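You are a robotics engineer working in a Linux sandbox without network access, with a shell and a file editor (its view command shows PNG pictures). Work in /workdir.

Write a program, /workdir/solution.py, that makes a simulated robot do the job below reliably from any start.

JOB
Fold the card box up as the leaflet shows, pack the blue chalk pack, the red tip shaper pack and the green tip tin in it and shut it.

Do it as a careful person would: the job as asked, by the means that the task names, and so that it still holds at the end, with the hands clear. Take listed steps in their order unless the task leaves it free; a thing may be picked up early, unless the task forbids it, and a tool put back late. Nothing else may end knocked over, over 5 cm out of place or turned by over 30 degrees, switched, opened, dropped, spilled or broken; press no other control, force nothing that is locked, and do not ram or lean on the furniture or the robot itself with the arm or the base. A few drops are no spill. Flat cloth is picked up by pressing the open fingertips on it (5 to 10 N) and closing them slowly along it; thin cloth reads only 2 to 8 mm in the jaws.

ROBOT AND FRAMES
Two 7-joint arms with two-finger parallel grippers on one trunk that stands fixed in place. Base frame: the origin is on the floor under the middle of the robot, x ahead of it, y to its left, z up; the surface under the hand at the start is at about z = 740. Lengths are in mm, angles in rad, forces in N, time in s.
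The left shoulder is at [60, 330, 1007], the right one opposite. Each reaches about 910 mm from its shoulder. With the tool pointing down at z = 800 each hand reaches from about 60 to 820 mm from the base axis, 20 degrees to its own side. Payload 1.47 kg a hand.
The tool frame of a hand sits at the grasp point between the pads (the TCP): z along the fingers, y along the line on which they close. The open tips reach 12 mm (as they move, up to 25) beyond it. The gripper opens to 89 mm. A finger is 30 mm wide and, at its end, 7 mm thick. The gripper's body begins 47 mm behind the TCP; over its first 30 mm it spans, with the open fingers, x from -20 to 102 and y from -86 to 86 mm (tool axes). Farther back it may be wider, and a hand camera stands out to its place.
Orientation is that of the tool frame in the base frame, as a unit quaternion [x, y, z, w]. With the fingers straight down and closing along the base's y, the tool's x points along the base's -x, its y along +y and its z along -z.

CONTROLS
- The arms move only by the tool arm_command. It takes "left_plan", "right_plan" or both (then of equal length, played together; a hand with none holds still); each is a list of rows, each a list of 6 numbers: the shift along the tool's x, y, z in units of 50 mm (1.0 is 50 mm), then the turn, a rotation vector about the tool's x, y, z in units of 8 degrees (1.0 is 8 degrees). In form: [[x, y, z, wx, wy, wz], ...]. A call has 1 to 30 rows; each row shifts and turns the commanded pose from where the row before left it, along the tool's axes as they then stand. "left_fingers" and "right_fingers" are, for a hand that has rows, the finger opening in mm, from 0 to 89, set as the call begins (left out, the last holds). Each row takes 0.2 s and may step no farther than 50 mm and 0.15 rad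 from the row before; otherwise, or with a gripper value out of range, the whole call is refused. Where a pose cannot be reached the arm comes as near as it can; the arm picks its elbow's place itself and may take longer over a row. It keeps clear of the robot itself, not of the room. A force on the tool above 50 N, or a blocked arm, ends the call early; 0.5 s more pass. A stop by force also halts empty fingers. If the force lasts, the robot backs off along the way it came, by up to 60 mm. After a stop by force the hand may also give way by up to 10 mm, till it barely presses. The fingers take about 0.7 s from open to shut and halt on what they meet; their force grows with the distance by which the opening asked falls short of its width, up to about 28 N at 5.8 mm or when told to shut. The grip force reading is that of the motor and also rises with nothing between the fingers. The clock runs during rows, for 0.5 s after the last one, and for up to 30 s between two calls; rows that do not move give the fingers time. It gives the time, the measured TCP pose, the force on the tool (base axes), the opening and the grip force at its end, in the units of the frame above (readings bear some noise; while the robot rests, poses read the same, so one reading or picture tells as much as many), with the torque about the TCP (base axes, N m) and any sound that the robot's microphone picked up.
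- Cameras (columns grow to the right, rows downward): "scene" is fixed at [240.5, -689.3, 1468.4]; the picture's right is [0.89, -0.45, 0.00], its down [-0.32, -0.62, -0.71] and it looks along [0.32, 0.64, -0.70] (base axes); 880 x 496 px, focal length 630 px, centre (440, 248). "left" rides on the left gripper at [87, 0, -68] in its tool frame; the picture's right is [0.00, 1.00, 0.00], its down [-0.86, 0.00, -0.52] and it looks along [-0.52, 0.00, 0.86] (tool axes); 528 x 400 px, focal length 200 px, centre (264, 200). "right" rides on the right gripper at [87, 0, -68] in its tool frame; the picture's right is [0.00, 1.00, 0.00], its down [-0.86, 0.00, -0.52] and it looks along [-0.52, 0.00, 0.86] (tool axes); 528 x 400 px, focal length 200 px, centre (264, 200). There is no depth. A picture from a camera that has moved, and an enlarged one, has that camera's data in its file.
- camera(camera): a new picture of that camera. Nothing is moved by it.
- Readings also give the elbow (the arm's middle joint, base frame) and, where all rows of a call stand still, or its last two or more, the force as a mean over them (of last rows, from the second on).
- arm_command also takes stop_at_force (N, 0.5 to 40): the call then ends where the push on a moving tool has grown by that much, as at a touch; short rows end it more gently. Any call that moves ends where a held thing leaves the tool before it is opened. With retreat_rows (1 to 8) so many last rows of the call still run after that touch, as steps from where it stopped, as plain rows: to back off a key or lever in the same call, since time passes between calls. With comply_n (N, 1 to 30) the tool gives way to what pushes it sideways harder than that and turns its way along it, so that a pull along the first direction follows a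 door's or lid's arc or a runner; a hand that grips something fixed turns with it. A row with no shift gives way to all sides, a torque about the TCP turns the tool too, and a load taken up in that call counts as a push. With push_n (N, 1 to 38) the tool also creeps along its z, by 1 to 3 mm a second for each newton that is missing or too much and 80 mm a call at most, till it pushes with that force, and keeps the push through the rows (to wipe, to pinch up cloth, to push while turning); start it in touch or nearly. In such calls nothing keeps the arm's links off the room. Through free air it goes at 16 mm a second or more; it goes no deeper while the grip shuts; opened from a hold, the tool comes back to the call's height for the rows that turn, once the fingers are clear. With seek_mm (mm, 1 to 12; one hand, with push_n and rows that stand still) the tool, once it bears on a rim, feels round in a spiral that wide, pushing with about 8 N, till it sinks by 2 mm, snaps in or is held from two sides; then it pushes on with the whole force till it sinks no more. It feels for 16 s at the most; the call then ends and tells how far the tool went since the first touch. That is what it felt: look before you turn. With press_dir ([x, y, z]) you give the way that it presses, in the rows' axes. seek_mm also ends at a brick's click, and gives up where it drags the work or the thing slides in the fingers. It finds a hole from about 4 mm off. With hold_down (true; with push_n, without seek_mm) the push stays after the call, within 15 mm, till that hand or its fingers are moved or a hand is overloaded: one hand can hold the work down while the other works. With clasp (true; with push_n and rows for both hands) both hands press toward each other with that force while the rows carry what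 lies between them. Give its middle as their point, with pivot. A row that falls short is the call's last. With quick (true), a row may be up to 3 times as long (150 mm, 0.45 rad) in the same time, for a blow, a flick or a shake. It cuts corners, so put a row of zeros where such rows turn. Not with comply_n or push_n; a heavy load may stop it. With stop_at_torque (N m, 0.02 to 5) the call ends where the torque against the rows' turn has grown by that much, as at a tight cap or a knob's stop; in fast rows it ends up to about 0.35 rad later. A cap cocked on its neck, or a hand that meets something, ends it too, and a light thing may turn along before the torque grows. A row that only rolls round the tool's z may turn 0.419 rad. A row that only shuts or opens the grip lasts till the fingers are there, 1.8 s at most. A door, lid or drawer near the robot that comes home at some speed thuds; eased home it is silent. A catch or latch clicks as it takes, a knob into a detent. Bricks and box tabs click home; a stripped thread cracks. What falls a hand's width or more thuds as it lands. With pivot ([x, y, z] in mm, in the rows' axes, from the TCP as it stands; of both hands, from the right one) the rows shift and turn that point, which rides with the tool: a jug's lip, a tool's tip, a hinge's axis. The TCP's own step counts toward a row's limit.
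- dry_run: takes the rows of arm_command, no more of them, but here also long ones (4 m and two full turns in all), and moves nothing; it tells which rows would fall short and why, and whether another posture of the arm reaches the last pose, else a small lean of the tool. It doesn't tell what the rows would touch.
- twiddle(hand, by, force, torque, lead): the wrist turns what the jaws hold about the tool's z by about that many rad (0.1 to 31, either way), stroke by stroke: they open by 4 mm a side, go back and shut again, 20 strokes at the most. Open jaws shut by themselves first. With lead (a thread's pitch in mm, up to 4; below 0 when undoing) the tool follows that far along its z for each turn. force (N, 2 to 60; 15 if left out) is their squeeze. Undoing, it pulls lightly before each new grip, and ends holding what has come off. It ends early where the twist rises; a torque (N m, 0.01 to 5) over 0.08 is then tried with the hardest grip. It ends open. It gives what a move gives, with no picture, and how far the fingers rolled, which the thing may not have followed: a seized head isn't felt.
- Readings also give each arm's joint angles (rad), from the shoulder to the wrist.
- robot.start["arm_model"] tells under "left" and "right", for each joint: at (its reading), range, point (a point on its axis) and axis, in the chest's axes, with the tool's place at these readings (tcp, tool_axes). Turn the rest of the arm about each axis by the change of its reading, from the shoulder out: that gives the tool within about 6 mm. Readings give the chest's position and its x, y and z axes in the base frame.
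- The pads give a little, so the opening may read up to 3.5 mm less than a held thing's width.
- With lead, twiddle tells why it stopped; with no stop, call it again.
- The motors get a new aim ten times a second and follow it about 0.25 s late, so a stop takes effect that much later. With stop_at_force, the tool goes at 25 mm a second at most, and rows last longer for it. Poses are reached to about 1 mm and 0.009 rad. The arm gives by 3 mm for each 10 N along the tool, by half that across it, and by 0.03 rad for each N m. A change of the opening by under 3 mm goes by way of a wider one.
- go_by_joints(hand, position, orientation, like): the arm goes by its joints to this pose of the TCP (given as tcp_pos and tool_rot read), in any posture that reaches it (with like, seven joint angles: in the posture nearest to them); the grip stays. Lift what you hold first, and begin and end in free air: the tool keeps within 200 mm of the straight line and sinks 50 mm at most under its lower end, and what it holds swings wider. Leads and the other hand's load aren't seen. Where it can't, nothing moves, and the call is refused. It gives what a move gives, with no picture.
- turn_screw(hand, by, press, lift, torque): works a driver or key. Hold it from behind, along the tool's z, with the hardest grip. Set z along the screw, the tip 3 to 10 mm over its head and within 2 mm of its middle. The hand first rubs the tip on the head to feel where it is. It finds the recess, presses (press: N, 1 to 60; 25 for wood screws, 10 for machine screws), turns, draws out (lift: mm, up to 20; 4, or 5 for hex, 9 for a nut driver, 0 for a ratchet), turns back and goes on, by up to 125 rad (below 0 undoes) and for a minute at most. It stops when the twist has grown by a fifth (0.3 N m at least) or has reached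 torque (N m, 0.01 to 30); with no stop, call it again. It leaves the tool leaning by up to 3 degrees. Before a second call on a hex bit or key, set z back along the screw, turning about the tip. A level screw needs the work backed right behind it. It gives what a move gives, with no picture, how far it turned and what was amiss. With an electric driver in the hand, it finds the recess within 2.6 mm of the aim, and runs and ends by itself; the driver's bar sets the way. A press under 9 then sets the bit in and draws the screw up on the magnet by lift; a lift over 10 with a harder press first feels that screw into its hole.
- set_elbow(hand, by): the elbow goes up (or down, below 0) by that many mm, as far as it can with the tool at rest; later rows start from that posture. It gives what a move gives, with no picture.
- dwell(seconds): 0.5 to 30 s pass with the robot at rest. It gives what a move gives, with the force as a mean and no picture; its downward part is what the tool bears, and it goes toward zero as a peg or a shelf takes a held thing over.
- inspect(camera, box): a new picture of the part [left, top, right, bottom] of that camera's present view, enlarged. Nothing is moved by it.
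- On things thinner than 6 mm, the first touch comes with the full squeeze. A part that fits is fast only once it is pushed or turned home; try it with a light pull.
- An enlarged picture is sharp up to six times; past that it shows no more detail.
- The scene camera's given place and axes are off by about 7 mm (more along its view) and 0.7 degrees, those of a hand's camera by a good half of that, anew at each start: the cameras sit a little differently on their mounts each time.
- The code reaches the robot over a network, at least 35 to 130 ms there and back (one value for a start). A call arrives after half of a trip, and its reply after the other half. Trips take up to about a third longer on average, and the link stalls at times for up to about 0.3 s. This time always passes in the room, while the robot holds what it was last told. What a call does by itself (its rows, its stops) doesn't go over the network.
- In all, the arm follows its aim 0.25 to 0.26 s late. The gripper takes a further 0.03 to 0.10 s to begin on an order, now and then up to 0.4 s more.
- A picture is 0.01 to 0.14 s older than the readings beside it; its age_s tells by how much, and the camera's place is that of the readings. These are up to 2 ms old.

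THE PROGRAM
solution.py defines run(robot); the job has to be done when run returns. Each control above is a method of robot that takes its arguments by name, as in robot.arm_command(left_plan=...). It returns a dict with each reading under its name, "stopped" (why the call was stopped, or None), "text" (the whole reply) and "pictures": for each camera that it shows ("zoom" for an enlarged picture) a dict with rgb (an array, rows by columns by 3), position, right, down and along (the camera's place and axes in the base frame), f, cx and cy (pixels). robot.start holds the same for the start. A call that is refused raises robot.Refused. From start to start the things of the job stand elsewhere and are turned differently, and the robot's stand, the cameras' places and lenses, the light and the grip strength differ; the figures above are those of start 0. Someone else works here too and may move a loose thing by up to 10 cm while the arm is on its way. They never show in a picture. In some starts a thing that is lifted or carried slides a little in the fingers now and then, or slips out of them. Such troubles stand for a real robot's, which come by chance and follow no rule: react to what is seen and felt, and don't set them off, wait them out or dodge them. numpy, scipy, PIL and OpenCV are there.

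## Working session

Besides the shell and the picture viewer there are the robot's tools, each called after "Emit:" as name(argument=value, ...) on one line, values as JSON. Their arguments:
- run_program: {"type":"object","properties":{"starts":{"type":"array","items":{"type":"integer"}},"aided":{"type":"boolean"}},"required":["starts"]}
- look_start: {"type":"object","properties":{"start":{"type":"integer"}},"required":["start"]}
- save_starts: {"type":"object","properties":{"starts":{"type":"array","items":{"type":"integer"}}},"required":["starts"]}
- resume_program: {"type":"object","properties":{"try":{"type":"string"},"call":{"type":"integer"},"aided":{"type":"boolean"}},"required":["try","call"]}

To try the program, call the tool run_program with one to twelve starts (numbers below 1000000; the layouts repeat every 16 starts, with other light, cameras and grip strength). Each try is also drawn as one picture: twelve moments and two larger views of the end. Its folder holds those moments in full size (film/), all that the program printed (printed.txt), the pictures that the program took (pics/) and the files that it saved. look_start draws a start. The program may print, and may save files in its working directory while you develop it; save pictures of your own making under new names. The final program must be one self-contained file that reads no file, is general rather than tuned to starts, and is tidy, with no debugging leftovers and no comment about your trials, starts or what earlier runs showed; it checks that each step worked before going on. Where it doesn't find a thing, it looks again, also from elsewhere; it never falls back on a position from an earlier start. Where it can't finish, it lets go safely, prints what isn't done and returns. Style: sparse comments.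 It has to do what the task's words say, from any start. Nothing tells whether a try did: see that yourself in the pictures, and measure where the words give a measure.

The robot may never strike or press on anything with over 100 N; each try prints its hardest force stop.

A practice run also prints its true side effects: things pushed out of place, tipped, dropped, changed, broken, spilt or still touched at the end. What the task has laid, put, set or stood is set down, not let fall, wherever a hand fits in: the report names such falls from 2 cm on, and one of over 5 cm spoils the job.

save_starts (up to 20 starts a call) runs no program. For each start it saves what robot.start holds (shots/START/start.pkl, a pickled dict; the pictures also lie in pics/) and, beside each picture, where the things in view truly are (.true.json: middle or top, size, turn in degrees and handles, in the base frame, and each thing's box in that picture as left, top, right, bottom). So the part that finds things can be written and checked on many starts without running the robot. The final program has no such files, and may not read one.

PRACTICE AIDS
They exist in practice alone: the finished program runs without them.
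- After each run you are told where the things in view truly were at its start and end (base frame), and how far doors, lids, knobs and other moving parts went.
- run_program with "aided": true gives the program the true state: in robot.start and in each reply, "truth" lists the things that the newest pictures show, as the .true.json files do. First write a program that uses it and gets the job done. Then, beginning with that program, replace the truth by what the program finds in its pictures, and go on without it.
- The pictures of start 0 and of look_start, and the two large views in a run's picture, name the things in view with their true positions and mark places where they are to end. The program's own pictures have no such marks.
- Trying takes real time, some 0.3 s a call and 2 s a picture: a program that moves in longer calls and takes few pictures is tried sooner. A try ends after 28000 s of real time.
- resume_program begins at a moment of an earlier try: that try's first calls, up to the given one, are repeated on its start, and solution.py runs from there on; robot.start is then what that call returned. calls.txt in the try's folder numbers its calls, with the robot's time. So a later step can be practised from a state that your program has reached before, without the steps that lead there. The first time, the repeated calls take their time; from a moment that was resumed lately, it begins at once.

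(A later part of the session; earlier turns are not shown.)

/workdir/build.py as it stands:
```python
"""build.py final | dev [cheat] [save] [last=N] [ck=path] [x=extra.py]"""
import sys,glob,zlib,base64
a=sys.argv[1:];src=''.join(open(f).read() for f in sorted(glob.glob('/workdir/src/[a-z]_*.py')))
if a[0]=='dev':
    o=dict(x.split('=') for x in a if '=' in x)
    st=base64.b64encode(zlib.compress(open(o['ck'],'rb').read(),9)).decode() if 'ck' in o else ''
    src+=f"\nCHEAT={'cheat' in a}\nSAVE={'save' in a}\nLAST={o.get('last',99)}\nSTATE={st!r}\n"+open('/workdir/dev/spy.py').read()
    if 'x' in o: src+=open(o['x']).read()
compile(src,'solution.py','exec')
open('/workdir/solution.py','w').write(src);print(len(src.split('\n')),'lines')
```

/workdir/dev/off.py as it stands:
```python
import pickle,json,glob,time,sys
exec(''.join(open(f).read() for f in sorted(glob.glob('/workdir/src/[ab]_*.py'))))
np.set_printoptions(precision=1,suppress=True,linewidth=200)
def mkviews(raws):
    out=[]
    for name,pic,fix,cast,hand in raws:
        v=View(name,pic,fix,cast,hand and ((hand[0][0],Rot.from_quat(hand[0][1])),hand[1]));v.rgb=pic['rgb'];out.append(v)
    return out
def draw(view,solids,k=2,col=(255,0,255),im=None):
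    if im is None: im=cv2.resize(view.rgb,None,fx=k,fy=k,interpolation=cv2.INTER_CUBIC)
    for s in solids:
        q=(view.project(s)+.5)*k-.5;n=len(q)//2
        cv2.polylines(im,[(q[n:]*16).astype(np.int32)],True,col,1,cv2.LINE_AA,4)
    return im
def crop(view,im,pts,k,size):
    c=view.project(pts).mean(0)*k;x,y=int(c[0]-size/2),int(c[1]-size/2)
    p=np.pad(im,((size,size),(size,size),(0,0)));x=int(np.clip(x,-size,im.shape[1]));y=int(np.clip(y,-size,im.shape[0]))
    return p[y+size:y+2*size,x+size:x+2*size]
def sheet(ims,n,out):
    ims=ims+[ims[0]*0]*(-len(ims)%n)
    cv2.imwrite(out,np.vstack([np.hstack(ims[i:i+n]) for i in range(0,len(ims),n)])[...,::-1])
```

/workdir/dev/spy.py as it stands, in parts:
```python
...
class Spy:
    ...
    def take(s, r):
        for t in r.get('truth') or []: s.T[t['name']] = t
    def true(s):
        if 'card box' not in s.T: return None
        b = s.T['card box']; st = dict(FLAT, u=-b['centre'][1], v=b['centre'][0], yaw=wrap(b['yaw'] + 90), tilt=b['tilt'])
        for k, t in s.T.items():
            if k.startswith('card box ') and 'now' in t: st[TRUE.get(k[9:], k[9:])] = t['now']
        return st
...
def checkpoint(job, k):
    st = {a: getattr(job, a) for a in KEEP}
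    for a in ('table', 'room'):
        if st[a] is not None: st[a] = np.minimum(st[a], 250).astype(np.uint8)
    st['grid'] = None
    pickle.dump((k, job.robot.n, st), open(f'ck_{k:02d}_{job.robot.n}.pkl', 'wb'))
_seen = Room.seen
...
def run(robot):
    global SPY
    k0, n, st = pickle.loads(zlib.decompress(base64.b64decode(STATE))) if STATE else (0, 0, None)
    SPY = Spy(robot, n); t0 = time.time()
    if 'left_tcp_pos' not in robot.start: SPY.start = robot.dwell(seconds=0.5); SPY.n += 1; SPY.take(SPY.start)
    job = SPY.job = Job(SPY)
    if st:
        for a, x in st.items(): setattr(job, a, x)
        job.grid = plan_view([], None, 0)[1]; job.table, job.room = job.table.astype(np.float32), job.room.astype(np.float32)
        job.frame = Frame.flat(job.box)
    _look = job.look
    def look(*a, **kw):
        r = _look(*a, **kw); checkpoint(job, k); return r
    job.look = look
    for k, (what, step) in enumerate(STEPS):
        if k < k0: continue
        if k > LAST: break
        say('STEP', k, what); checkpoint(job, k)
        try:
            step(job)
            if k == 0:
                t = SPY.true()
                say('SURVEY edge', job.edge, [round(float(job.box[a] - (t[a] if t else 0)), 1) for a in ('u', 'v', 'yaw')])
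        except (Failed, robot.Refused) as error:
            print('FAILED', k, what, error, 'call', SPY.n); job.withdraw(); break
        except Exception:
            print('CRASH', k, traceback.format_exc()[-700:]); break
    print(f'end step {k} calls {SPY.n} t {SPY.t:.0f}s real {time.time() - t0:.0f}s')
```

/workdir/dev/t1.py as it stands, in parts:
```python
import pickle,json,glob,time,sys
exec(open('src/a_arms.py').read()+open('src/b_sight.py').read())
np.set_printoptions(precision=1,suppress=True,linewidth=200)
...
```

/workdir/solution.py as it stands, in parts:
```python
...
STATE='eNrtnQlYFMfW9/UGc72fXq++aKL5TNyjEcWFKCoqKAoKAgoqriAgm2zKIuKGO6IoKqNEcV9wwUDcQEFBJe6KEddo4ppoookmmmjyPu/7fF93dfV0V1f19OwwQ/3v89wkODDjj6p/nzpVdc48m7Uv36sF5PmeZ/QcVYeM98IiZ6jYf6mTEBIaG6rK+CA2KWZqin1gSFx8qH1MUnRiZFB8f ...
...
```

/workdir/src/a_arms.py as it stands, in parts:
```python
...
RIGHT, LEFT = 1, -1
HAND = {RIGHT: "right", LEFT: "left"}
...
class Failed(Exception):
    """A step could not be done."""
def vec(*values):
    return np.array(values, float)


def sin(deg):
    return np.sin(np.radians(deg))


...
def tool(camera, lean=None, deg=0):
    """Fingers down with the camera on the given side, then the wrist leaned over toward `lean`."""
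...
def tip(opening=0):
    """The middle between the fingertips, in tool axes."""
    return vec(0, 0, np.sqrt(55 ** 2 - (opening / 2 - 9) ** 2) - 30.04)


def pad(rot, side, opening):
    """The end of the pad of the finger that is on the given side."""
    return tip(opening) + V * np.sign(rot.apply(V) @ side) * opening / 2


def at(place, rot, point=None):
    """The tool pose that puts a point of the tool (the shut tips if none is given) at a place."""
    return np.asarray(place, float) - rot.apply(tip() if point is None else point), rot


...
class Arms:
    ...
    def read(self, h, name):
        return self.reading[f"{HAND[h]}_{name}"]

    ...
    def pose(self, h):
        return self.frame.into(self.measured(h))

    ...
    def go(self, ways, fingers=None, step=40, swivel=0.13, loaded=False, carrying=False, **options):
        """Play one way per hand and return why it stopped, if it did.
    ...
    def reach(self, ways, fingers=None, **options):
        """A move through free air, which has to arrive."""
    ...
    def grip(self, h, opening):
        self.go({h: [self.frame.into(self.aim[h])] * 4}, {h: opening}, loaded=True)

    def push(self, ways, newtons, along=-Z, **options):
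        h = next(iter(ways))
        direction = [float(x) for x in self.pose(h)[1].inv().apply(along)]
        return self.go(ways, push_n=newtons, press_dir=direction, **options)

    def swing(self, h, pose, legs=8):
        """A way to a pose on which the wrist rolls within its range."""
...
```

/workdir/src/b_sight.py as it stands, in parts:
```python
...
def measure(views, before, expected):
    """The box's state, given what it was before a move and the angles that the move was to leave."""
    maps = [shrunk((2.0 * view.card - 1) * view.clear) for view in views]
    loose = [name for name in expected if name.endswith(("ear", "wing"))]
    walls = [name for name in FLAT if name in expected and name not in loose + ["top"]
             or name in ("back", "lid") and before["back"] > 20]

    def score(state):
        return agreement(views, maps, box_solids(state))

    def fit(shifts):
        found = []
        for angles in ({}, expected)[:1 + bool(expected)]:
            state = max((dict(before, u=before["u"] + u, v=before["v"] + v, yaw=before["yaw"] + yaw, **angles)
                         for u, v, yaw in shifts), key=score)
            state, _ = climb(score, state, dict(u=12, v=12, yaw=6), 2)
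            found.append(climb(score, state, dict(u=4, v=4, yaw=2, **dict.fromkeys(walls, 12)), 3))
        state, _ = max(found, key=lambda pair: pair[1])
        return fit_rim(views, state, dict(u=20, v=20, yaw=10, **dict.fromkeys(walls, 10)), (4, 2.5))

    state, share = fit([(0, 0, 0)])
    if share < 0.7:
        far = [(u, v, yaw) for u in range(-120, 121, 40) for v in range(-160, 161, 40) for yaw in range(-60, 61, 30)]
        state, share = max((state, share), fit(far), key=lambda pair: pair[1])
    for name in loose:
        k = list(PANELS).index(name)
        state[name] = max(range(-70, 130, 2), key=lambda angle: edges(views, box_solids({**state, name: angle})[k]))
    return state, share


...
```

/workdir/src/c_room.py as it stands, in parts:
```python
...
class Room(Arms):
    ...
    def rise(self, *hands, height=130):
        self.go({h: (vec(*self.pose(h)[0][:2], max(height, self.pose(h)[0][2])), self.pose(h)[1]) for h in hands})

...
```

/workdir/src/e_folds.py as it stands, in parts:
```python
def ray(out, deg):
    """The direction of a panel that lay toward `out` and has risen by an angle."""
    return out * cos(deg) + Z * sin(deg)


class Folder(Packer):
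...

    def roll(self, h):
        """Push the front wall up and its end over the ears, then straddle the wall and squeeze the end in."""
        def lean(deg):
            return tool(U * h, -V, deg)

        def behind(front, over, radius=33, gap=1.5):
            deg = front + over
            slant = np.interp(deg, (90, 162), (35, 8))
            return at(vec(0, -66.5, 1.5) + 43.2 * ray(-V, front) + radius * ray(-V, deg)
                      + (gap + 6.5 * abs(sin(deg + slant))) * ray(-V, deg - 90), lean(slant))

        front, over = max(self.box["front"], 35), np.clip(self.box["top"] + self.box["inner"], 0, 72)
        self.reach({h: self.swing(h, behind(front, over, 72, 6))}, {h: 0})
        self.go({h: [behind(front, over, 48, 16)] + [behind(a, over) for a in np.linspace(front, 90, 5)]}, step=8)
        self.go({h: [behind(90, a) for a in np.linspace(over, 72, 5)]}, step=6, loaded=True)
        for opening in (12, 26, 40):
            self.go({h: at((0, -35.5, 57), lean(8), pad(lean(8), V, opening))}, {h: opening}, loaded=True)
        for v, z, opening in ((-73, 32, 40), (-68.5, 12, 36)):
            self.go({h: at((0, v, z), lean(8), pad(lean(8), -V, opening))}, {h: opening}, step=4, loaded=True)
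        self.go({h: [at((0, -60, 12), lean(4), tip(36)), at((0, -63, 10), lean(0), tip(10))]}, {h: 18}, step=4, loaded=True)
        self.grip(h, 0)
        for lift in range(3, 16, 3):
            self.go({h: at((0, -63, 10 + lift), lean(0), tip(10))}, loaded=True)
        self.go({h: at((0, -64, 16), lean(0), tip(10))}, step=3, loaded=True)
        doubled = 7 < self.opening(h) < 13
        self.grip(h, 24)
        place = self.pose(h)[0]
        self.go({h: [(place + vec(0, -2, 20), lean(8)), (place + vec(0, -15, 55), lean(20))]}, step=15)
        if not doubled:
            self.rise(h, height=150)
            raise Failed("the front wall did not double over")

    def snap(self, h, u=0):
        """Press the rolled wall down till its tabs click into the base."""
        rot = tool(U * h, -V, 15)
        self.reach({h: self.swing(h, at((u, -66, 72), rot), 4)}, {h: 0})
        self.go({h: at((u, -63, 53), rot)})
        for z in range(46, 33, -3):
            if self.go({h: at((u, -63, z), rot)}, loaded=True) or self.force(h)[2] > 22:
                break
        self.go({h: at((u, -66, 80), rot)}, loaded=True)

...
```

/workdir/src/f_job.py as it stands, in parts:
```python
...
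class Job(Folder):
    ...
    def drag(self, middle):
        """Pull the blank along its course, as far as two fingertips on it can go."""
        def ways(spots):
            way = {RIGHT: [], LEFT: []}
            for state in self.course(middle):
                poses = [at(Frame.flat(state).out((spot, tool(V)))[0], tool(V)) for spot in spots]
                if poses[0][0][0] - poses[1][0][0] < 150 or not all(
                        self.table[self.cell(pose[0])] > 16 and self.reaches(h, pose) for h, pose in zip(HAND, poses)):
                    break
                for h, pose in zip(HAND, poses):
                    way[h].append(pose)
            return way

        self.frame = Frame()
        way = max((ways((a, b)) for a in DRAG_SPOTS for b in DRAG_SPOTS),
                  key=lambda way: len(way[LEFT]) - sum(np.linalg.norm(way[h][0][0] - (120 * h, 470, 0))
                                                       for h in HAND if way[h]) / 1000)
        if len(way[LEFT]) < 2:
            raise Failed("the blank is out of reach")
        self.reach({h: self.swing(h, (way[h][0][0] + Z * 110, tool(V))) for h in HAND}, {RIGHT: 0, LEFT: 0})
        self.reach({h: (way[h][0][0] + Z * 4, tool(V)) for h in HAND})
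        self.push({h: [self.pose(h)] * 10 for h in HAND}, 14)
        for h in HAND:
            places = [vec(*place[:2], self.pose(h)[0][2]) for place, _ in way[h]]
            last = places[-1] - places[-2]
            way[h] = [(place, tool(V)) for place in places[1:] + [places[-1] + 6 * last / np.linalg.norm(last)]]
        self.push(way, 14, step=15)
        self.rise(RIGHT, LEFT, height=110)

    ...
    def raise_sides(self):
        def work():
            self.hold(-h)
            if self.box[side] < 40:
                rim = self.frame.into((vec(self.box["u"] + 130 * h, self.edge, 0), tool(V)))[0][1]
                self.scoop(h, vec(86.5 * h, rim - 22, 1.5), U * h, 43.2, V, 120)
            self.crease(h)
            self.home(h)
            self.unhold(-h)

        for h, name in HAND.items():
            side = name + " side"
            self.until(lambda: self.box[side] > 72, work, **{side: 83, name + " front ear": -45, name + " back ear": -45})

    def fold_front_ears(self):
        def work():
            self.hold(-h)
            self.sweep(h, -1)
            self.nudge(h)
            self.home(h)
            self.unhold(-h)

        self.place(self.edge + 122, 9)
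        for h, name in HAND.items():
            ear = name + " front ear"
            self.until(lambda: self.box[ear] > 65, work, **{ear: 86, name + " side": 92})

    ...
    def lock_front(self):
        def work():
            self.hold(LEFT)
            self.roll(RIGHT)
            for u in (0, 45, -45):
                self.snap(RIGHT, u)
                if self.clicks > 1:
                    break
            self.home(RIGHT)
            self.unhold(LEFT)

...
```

```bash
cd /workdir; cat > dev/t8.py <<'EOF'
import pickle,numpy as np,collections
R=pickle.load(open('dev/loose.pkl','rb'));A=np.arange(-70,130,2)
for lam in (0,.03,.06,.1,.2):
    E=collections.defaultdict(list);bad=[]
    for f,n,t,e,s,ar in R:
        sc=e+lam*s/ar.max();g=A[np.argmax(sc)];k=n.split(' ',1)[-1]+('+' if t>45 else '-')
        E[k].append(g-t)
        if abs(g-t)>18: bad.append(f"{f[5:8]}.{f.split('start')[1].split('/')[0]}:{f[-8:-4]} {''.join(w[0] for w in n.split())} {g}/{t:.0f}")
    print(lam,{k:(len(v),int(min(v)),int(max(v))) for k,v in sorted(E.items())},len(bad))
    if lam==.1: print(bad[:40])
EOF
python3 dev/t8.py
```

```text
0 {'back ear+': (24, -3, 2), 'back ear-': (24, -15, 4), 'flap+': (39, -32, 68), 'flap-': (16, -6, 127), 'front ear+': (74, -112, 9), 'front ear-': (90, -16, 154), 'wing+': (86, -65, 0), 'wing-': (24, -1, 3)} 19
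0.03 {'back ear+': (24, -3, 2), 'back ear-': (24, -7, 4), 'flap+': (39, -32, 68), 'flap-': (16, -6, 127), 'front ear+': (74, -112, 9), 'front ear-': (90, -15, 154), 'wing+': (86, -65, 0), 'wing-': (24, -1, 3)} 19
0.06 {'back ear+': (24, -3, 2), 'back ear-': (24, -7, 2), 'flap+': (39, -32, 68), 'flap-': (16, -6, 127), 'front ear+': (74, -112, 9), 'front ear-': (90, -15, 154), 'wing+': (86, -65, 0), 'wing-': (24, -1, 3)} 19
0.1 {'back ear+': (24, -3, 2), 'back ear-': (24, -7, 2), 'flap+': (39, -64, 68), 'flap-': (16, -6, 127), 'front ear+': (74, -112, 9), 'front ear-': (90, -15, 154), 'wing+': (86, -65, 0), 'wing-': (24, -1, 3)} 19
['040.11:0304 f 120/0', '040.11:0327 f 128/0', '040.11:0355 f 128/60', '040.11:0359 f 128/60', '040.11:0426 f 124/60', '040.11:0493 lw 44/103', '040.11:0493 rw 38/103', '040.11:0493 f 126/60', '040.11:0524 f 128/60', '041.6:0395 lfe -24/88', '041.6:0395 rfe 0/85', '042.12:0099 rfe 108/-45', '042.9:0447 lw 62/104', '042.9:0447 rw 70/102', '042.9:0447 f -10/54', '042.9:0476 lw 62/104', '042.9:0476 rw 66/102', '042.9:0476 f 34/62', '043.12:0114 rfe 110/-45']
0.2 {'back ear+': (24, -3, 2), 'back ear-': (24, -7, 2), 'flap+': (39, -67, 68), 'flap-': (16, -6, 127), 'front ear+': (74, -106, 10), 'front ear-': (90, -13, 2), 'wing+': (86, -65, 0), 'wing-': (24, -1, 3)} 17
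```

```bash
cd /workdir; cat dev/t3.py; python3 - <<'EOF'
import pickle,numpy as np
R=pickle.load(open('dev/loose.pkl','rb'));A=np.arange(-70,130,2)
for f,n,t,e,s,ar in R:
    if ('043_start12/look_0114' in f or '043_start12/look_0147' in f) :
        print(f[-8:-4],n,t);print(np.round(e[::5]*100).astype(int));print(np.round((s[::5]-s.min())/ar.max()*100).astype(int))
import collections
for key in ('front ear','back ear','wing'):
  for pos in (1,0):
    v=[(e[np.abs(A-t)<=8].max(),e[(A>65)].max(),e[A<20].max()) for f,n,t,e,s,ar in R if n.endswith(key) and (t>45)==pos and f[5:8]=='043']
    v=np.array(v)*100;print(key,pos,len(v),v.min(0).round(),np.median(v,0).round(),v.max(0).round(),(v[:,1]-v[:,2]).min().round(1),(v[:,1]-v[:,2]).max().round(1))
EOF
python3 dev/t3.py runs/043_start12/look_0114.pkl
```

```text
exec(open('/workdir/dev/off.py').read())
ims=[]
for f in sys.argv[1:]:
    raws,before,expected,true,got,things=pickle.load(open(f,'rb'))
    for v in mkviews(raws):
        c=Frame.flat(got).out((vec(0,40,45),tool(V)))[0][None]
        raw=cv2.resize(v.rgb,None,fx=2,fy=2,interpolation=cv2.INTER_CUBIC)
        im=draw(v,box_solids(got));im[cv2.resize((v.card*v.clear).astype(np.uint8),None,fx=2,fy=2,interpolation=0)==0]//=2
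        ims+=[crop(v,raw,c,2,400),crop(v,im,c,2,400)]
sheet(ims,4,'view/t.png')
0114 left front ear -44.8
[10 12 12 15 11 11 12 13 11  8  8  8  7  7  7  6  9  9 12  9]
[19 25 30 30 20 11  6  2  0  0  0  2  3  5  8 11 15 17 20 23]
0114 right front ear -44.6
[ 8  8  9  9  8  8  8  9  7  6  6  6  6  6  5  5  6  8 11  9]
[26 29 33 27 20 13  7  3  0  0  1  4  7  9 13 16 19 22 26 29]
0147 left front ear 84.5
[ 7  7  7 10  9  8  9 11  8  8 10  9  9 10  9 10 14 14 11 10]
[ 0 10 12 15 18 20 25 29 30 32 38 41 47 49 52 55 57 57 55 52]
0147 right front ear -44.5
[ 8  9 12 14 11 10 10 10  7  7  7  6  7  7  6  6  7  7  8  6]
[28 38 52 55 34 19  6  3  1  1  4  7 11 14 20 23 27 31 34 36]
front ear 1 26 [16. 16.  8.] [17. 17.  9.] [17. 17. 12.] 4.1 9.1
front ear 0 36 [10.  7.  7.] [14.  8. 14.] [16. 12. 16.] -8.0 2.5
back ear 1 12 [17. 17.  7.] [18. 18.  8.] [18. 18.  9.] 8.3 10.7
back ear 0 12 [11.  5. 11.] [13.  6. 13.] [15.  7. 15.] -8.4 -5.1
wing 1 42 [15. 15.  9.] [16. 16. 10.] [17. 17. 12.] 3.5 7.9
wing 0 12 [10.  6. 10.] [11.  6. 11.] [11.  7. 11.] -5.2 -3.4
```

View /workdir/view/t.png

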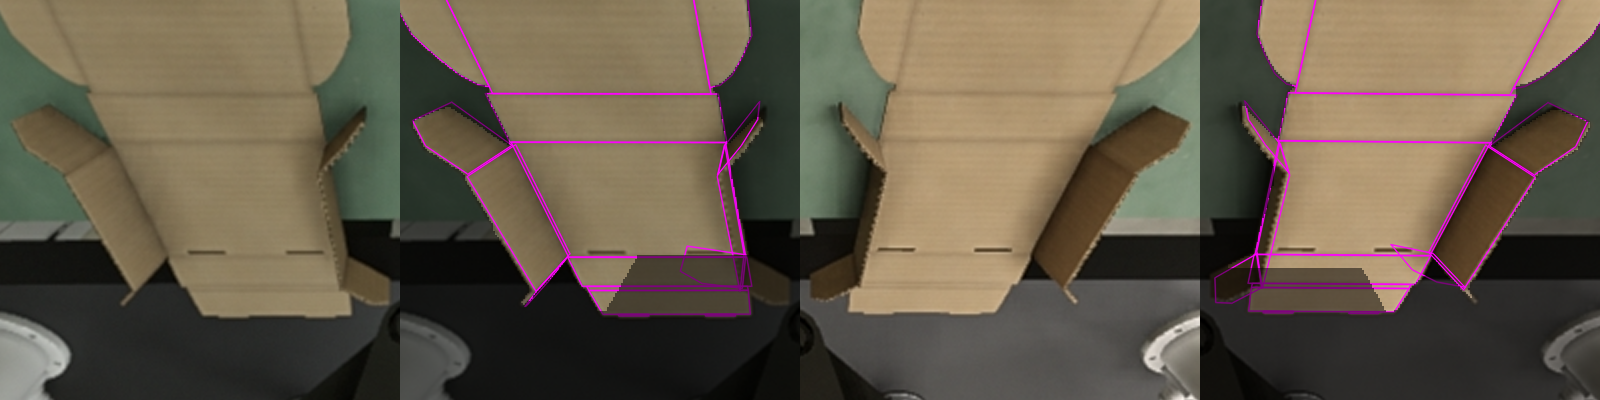

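```bash
cd /workdir; python3 - <<'EOF'
import re
def sub(f,a,b):
    s=open(f).read(); assert s.count(a)==1,(f,a,s.count(a)); open(f,'w').write(s.replace(a,b))
sub('src/b_sight.py','''    for name in loose:
        k = list''','''    for name in [name for name in loose if expected[name] > 0]:
        k = list''')
sub('src/f_job.py','''        self.place(self.edge + 122, 9)
        for h, name in HAND.items():
            ear = name + " front ear"''','''        for h, name in HAND.items():
            ear = name + " front ear"''')
sub('src/f_job.py','self.push(way, 14, step=15)','self.push(way, 14, step=11)')
s=open('src/e_folds.py').read()
a=s.index('    def roll(self, h):');b=s.index('    def snap(')
s=s[:a]+'''    def roll(self, h):
        """Push the front wall up and its end over the ears, and come down astride the wall."""
        def behind(front, over, radius=33, gap=1.5):
            deg = front + over
            slant = np.interp(deg, (90, 162), (35, 8))
            return at(vec(0, -66.5, 1.5) + 43.2 * ray(-V, front) + radius * ray(-V, deg)
                      + (gap + 6.5 * abs(sin(deg + slant))) * ray(-V, deg - 90), tool(U * h, -V, slant))

        def finger(side, v, z, opening, lean=8):
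            rot = tool(U * h, -V, lean)
            return at((0, v, z), rot, pad(rot, side, opening))

        front, over = max(self.box["front"], 35), max(self.box["top"] + self.box["inner"], 0)
        if over < 60:
            self.reach({h: self.swing(h, behind(front, over, 72, 6))}, {h: 0})
            self.go({h: [behind(front, over, 48, 16)] + [behind(a, over) for a in np.linspace(front, 90, 5)]}, step=8)
            self.go({h: [behind(90, a) for a in np.linspace(over, 72, 5)]}, step=6, loaded=True)
            for opening in (12, 26, 40):
                self.go({h: finger(V, -35.5, 57, opening)}, {h: opening}, loaded=True)
        else:
            self.reach({h: self.swing(h, finger(-V, -128, 70, 70, 35))}, {h: 70})
            self.go({h: [finger(-V, v, z, 70, 35) for v, z in ((-128, 26), (-92, 24), (-68, 30))]}, step=8)
            self.go({h: finger(-V, -69, 32, 56, 22)}, {h: 56}, loaded=True)
        self.go({h: finger(-V, -73, 32, 40)}, {h: 40}, step=4, loaded=True)
        self.go({h: finger(-V, -68.5, 12, 36)}, {h: 36}, step=4, loaded=True)
        self.box.update(front=52, top=55, inner=45)

    def squeeze(self, h):
        """Close on the rolled wall; rocking the hand lifts the wall's tabs over the base as they come in."""
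        def on(v, z, lean, opening):
            return at((0, v, z), tool(U * h, -V, lean), tip(opening))

        for _ in range(4):
            self.go({h: [on(-58, 11, 0, 30), on(-58, 10, -10, 30)]}, {h: 30}, step=4, swivel=0.06, loaded=True)
            self.go({h: [on(-62, 10, -8, 20)] * 4}, {h: 0}, loaded=True)
            self.go({h: [on(-65, 15, 0, 10), on(-66, 19, 3, 10)]}, step=1.5, loaded=True)
            self.go({h: on(-64, 16, 0, 10)}, step=3, loaded=True)
            if self.opening(h) < 12:
                break
        doubled = 7 < self.opening(h) < 12
        self.grip(h, 24)
        place = self.pose(h)[0]
        self.go({h: [(place + vec(0, -2, 20), tool(U * h, -V, 8)), (place + vec(0, -15, 55), tool(U * h, -V, 20))]}, step=15)
        if not doubled:
            self.rise(h, height=150)
            raise Failed("the front wall did not double over")

'''+s[b:]
open('src/e_folds.py','w').write(s)
sub('src/f_job.py','''            self.roll(RIGHT)
''','''            self.roll(RIGHT)
            self.squeeze(RIGHT)
''')
# multi-checkpoint dev builds
sub('build.py','''    st=base64.b64encode(zlib.compress(open(o['ck'],'rb').read(),9)).decode() if 'ck' in o else \'\'''','''    import pickle
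    st=base64.b64encode(zlib.compress(pickle.dumps([open(f,'rb').read() for f in o['ck'].split(',')]),9)).decode() if 'ck' in o else \'\'''')
sub('dev/spy.py','''    k0, n, st = pickle.loads(zlib.decompress(base64.b64decode(STATE))) if STATE else (0, 0, None)
    SPY = Spy(robot, n); t0 = time.time()
    if 'left_tcp_pos' not in robot.start: SPY.start = robot.dwell(seconds=0.5); SPY.n += 1; SPY.take(SPY.start)
''','''    SPY = Spy(robot, 0); t0 = time.time(); k0, st = 0, None
    if 'left_tcp_pos' not in robot.start: SPY.start = robot.dwell(seconds=0.5); SPY.n += 1; SPY.take(SPY.start)
    if STATE:
        cks = [pickle.loads(c) for c in pickle.loads(zlib.decompress(base64.b64decode(STATE)))]; t = SPY.true()
        def far(c):
            if t is None: return abs(c[2].get('time', 0) - SPY.start['time_s'])
            return np.hypot(c[2]['box']['u'] - t['u'], c[2]['box']['v'] - t['v']) + sum(abs(c[2]['box'][a] - t[a]) for a in ('front', 'back', 'left side')) + abs(c[2].get('time', 0) - SPY.start['time_s']) / 10
        k0, n, st = min(cks, key=far); SPY.n += n; st.pop('time', 0); print('ck', k0, n)
''')
sub('dev/spy.py',"    st['grid'] = None\n","    st['grid'] = None; st['time'] = job.robot.t\n")
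EOF
ls runs/043_start2/ck_05* runs/043_start6/ck_05*; python3 build.py dev last=5 ck=runs/043_start2/ck_05_181.pkl
```

```text
runs/043_start2/ck_05_181.pkl
runs/043_start2/ck_05_214.pkl
runs/043_start2/ck_05_247.pkl
runs/043_start2/ck_05_280.pkl
runs/043_start6/ck_05_194.pkl
runs/043_start6/ck_05_207.pkl
runs/043_start6/ck_05_249.pkl
1449 lines
```

Emit:
resume_program(try="043_start2", call=181, aided=true)

```text
start 2: the program ran to its end; ended at 424 s after 42 calls; force stops 3, the hardest at 58 N; side effects: none; picture: runs/045_start2/film.png
truly, at the start (base frame, mm): card box middle [566.0, -44.0, 741.0], turned -120.0 degrees; blue chalk pack middle [523.0, 148.0, 752.0], turned -53.0 degrees; card box inside top [567.0, -44.0, 743.0], turned -120.0 degrees; red tip shaper pack middle [529.0, 213.0, 750.0], turned 7.0 degrees; green tip tin middle [506.0, -253.0, 749.0], turned 109.0 degrees; card box left front ear middle [541.0, 95.0, 741.0], turned to -0.0 degrees (shut 90.0, open 0.0); card box inner wall middle [447.0, 25.0, 741.0], turned to -0.0 degrees (shut 90.0, open 0.0); card box wall top middle [468.0, 13.0, 741.0], turned to -0.0 degrees (shut 90.0, open 0.0); card box front wall middle [489.0, 0.0, 741.0], turned to -0.0 degrees (shut 90.0, open 0.0); card box left side middle [620.0, 50.0, 741.0], turned to 0.0 degrees (shut 90.0, open 0.0); card box right front ear middle [434.0, -92.0, 741.0], turned to -0.0 degrees (shut 90.0, open 0.0); card box right side middle [512.0, -137.0, 741.0], turned to 0.0 degrees (shut 90.0, open 0.0); card box left back ear middle [696.0, 6.0, 741.0], turned to 0.0 degrees (shut 90.0, open 0.0); card box right back ear middle [588.0, -181.0, 741.0], turned to 0.0 degrees (shut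 90.0, open 0.0); card box back wall middle [642.0, -87.0, 741.0], turned to 0.0 degrees (shut 90.0, open 0.0)
truly, at the end (base frame, mm): card box middle [486.0, 27.0, 742.0], turned -95.0 degrees; blue chalk pack middle [428.0, 224.0, 752.0], turned -54.0 degrees; card box inside top [488.0, 27.0, 743.0], turned -95.0 degrees; red tip shaper pack middle [529.0, 213.0, 750.0], turned 7.0 degrees; green tip tin middle [506.0, -253.0, 749.0], turned 109.0 degrees; card box left side middle [496.0, 135.0, 742.0], turned to 0.4 degrees (shut 90.0, open 0.0); card box left front ear middle [406.0, 143.0, 742.0], turned to 0.3 degrees (shut 90.0, open 0.0); card box right side middle [477.0, -80.0, 742.0], turned to 0.4 degrees (shut 90.0, open 0.0); card box left back ear middle [583.0, 127.0, 742.0], turned to 0.9 degrees (shut 90.0, open 0.0); card box right back ear middle [564.0, -88.0, 742.0], turned to 1.1 degrees (shut 90.0, open 0.0); card box right front ear middle [387.0, -72.0, 742.0], turned to 0.3 degrees (shut 90.0, open 0.0); screw-on tip middle [536.0, -475.0, 755.0], turned -90.0 degrees; card box right lid wing middle [651.0, -86.0, 742.0], turned to 0.0 degrees (shut 90.0, open 0.0); card box front wall middle [398.0, 35.0, 742.0], turned to 0.2 degrees (shut 90.0, open 0.0); cracked ferrule middle [583.0, -475.0, 759.0], turned -90.0 degrees; card box wall top middle [374.0, 37.0, 742.0], turned to 0.6 degrees (shut 90.0, open 0.0)
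truly, parts that move: card box left front ear turns from 90 (shut) to 0 (open) degrees: -0 at the start, -0.9 to 0.3 on the way, 0.3 at the end; card box inner wall turns from 90 (shut) to 0 (open) degrees: -0 at the start, -0 to -0 on the way, -0 at the end; card box wall top turns from 90 (shut) to 0 (open) degrees: -0 at the start, -0.1 to 0.9 on the way, 0.6 at the end; card box front wall turns from 90 (shut) to 0 (open) degrees: -0 at the start, -0.4 to 0.3 on the way, 0.2 at the end; card box left side turns from 90 (shut) to 0 (open) degrees: 0 at the start, 0 to 0.4 on the way, 0.4 at the end; card box right front ear turns from 90 (shut) to 0 (open) degrees: -0 at the start, -0 to 0.4 on the way, 0.3 at the end; card box right side turns from 90 (shut) to 0 (open) degrees: 0 at the start, 0 to 8.7 on the way, 0.4 at the end; card box left back ear turns from 90 (shut) to 0 (open) degrees: 0 at the start, 0 to 4.2 on the way, 0.9 at the end
ck 5 181
FAILED 5 lock the front wall the box was not made out call 219
end step 5 calls 223 t 424s real 80s
```

```bash
cd /workdir; python3 build.py dev save; cat > dev/sum.sh <<'EOF'
#!/bin/bash
# sum.sh RUN : one line per try: calls per step, hard stops
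for d in /workdir/runs/$1_start*; do echo -n "$(basename $d): "; awk '/^STEP/{if(s!="")printf "%s:%d ",s,n; s=$2;n=0} /^LOOK/{n++} END{printf "%s:%d",s,n}' $d/log.txt; echo -n " | hard: "; grep "passed its limit\|REFUSED\|block" $d/log.txt | awk '{printf "%s/%s ",$1,$3}' | sed 's/<[a-z_]*://g'; echo; done
EOF
chmod +x dev/sum.sh
```

```text
1449 lines
```

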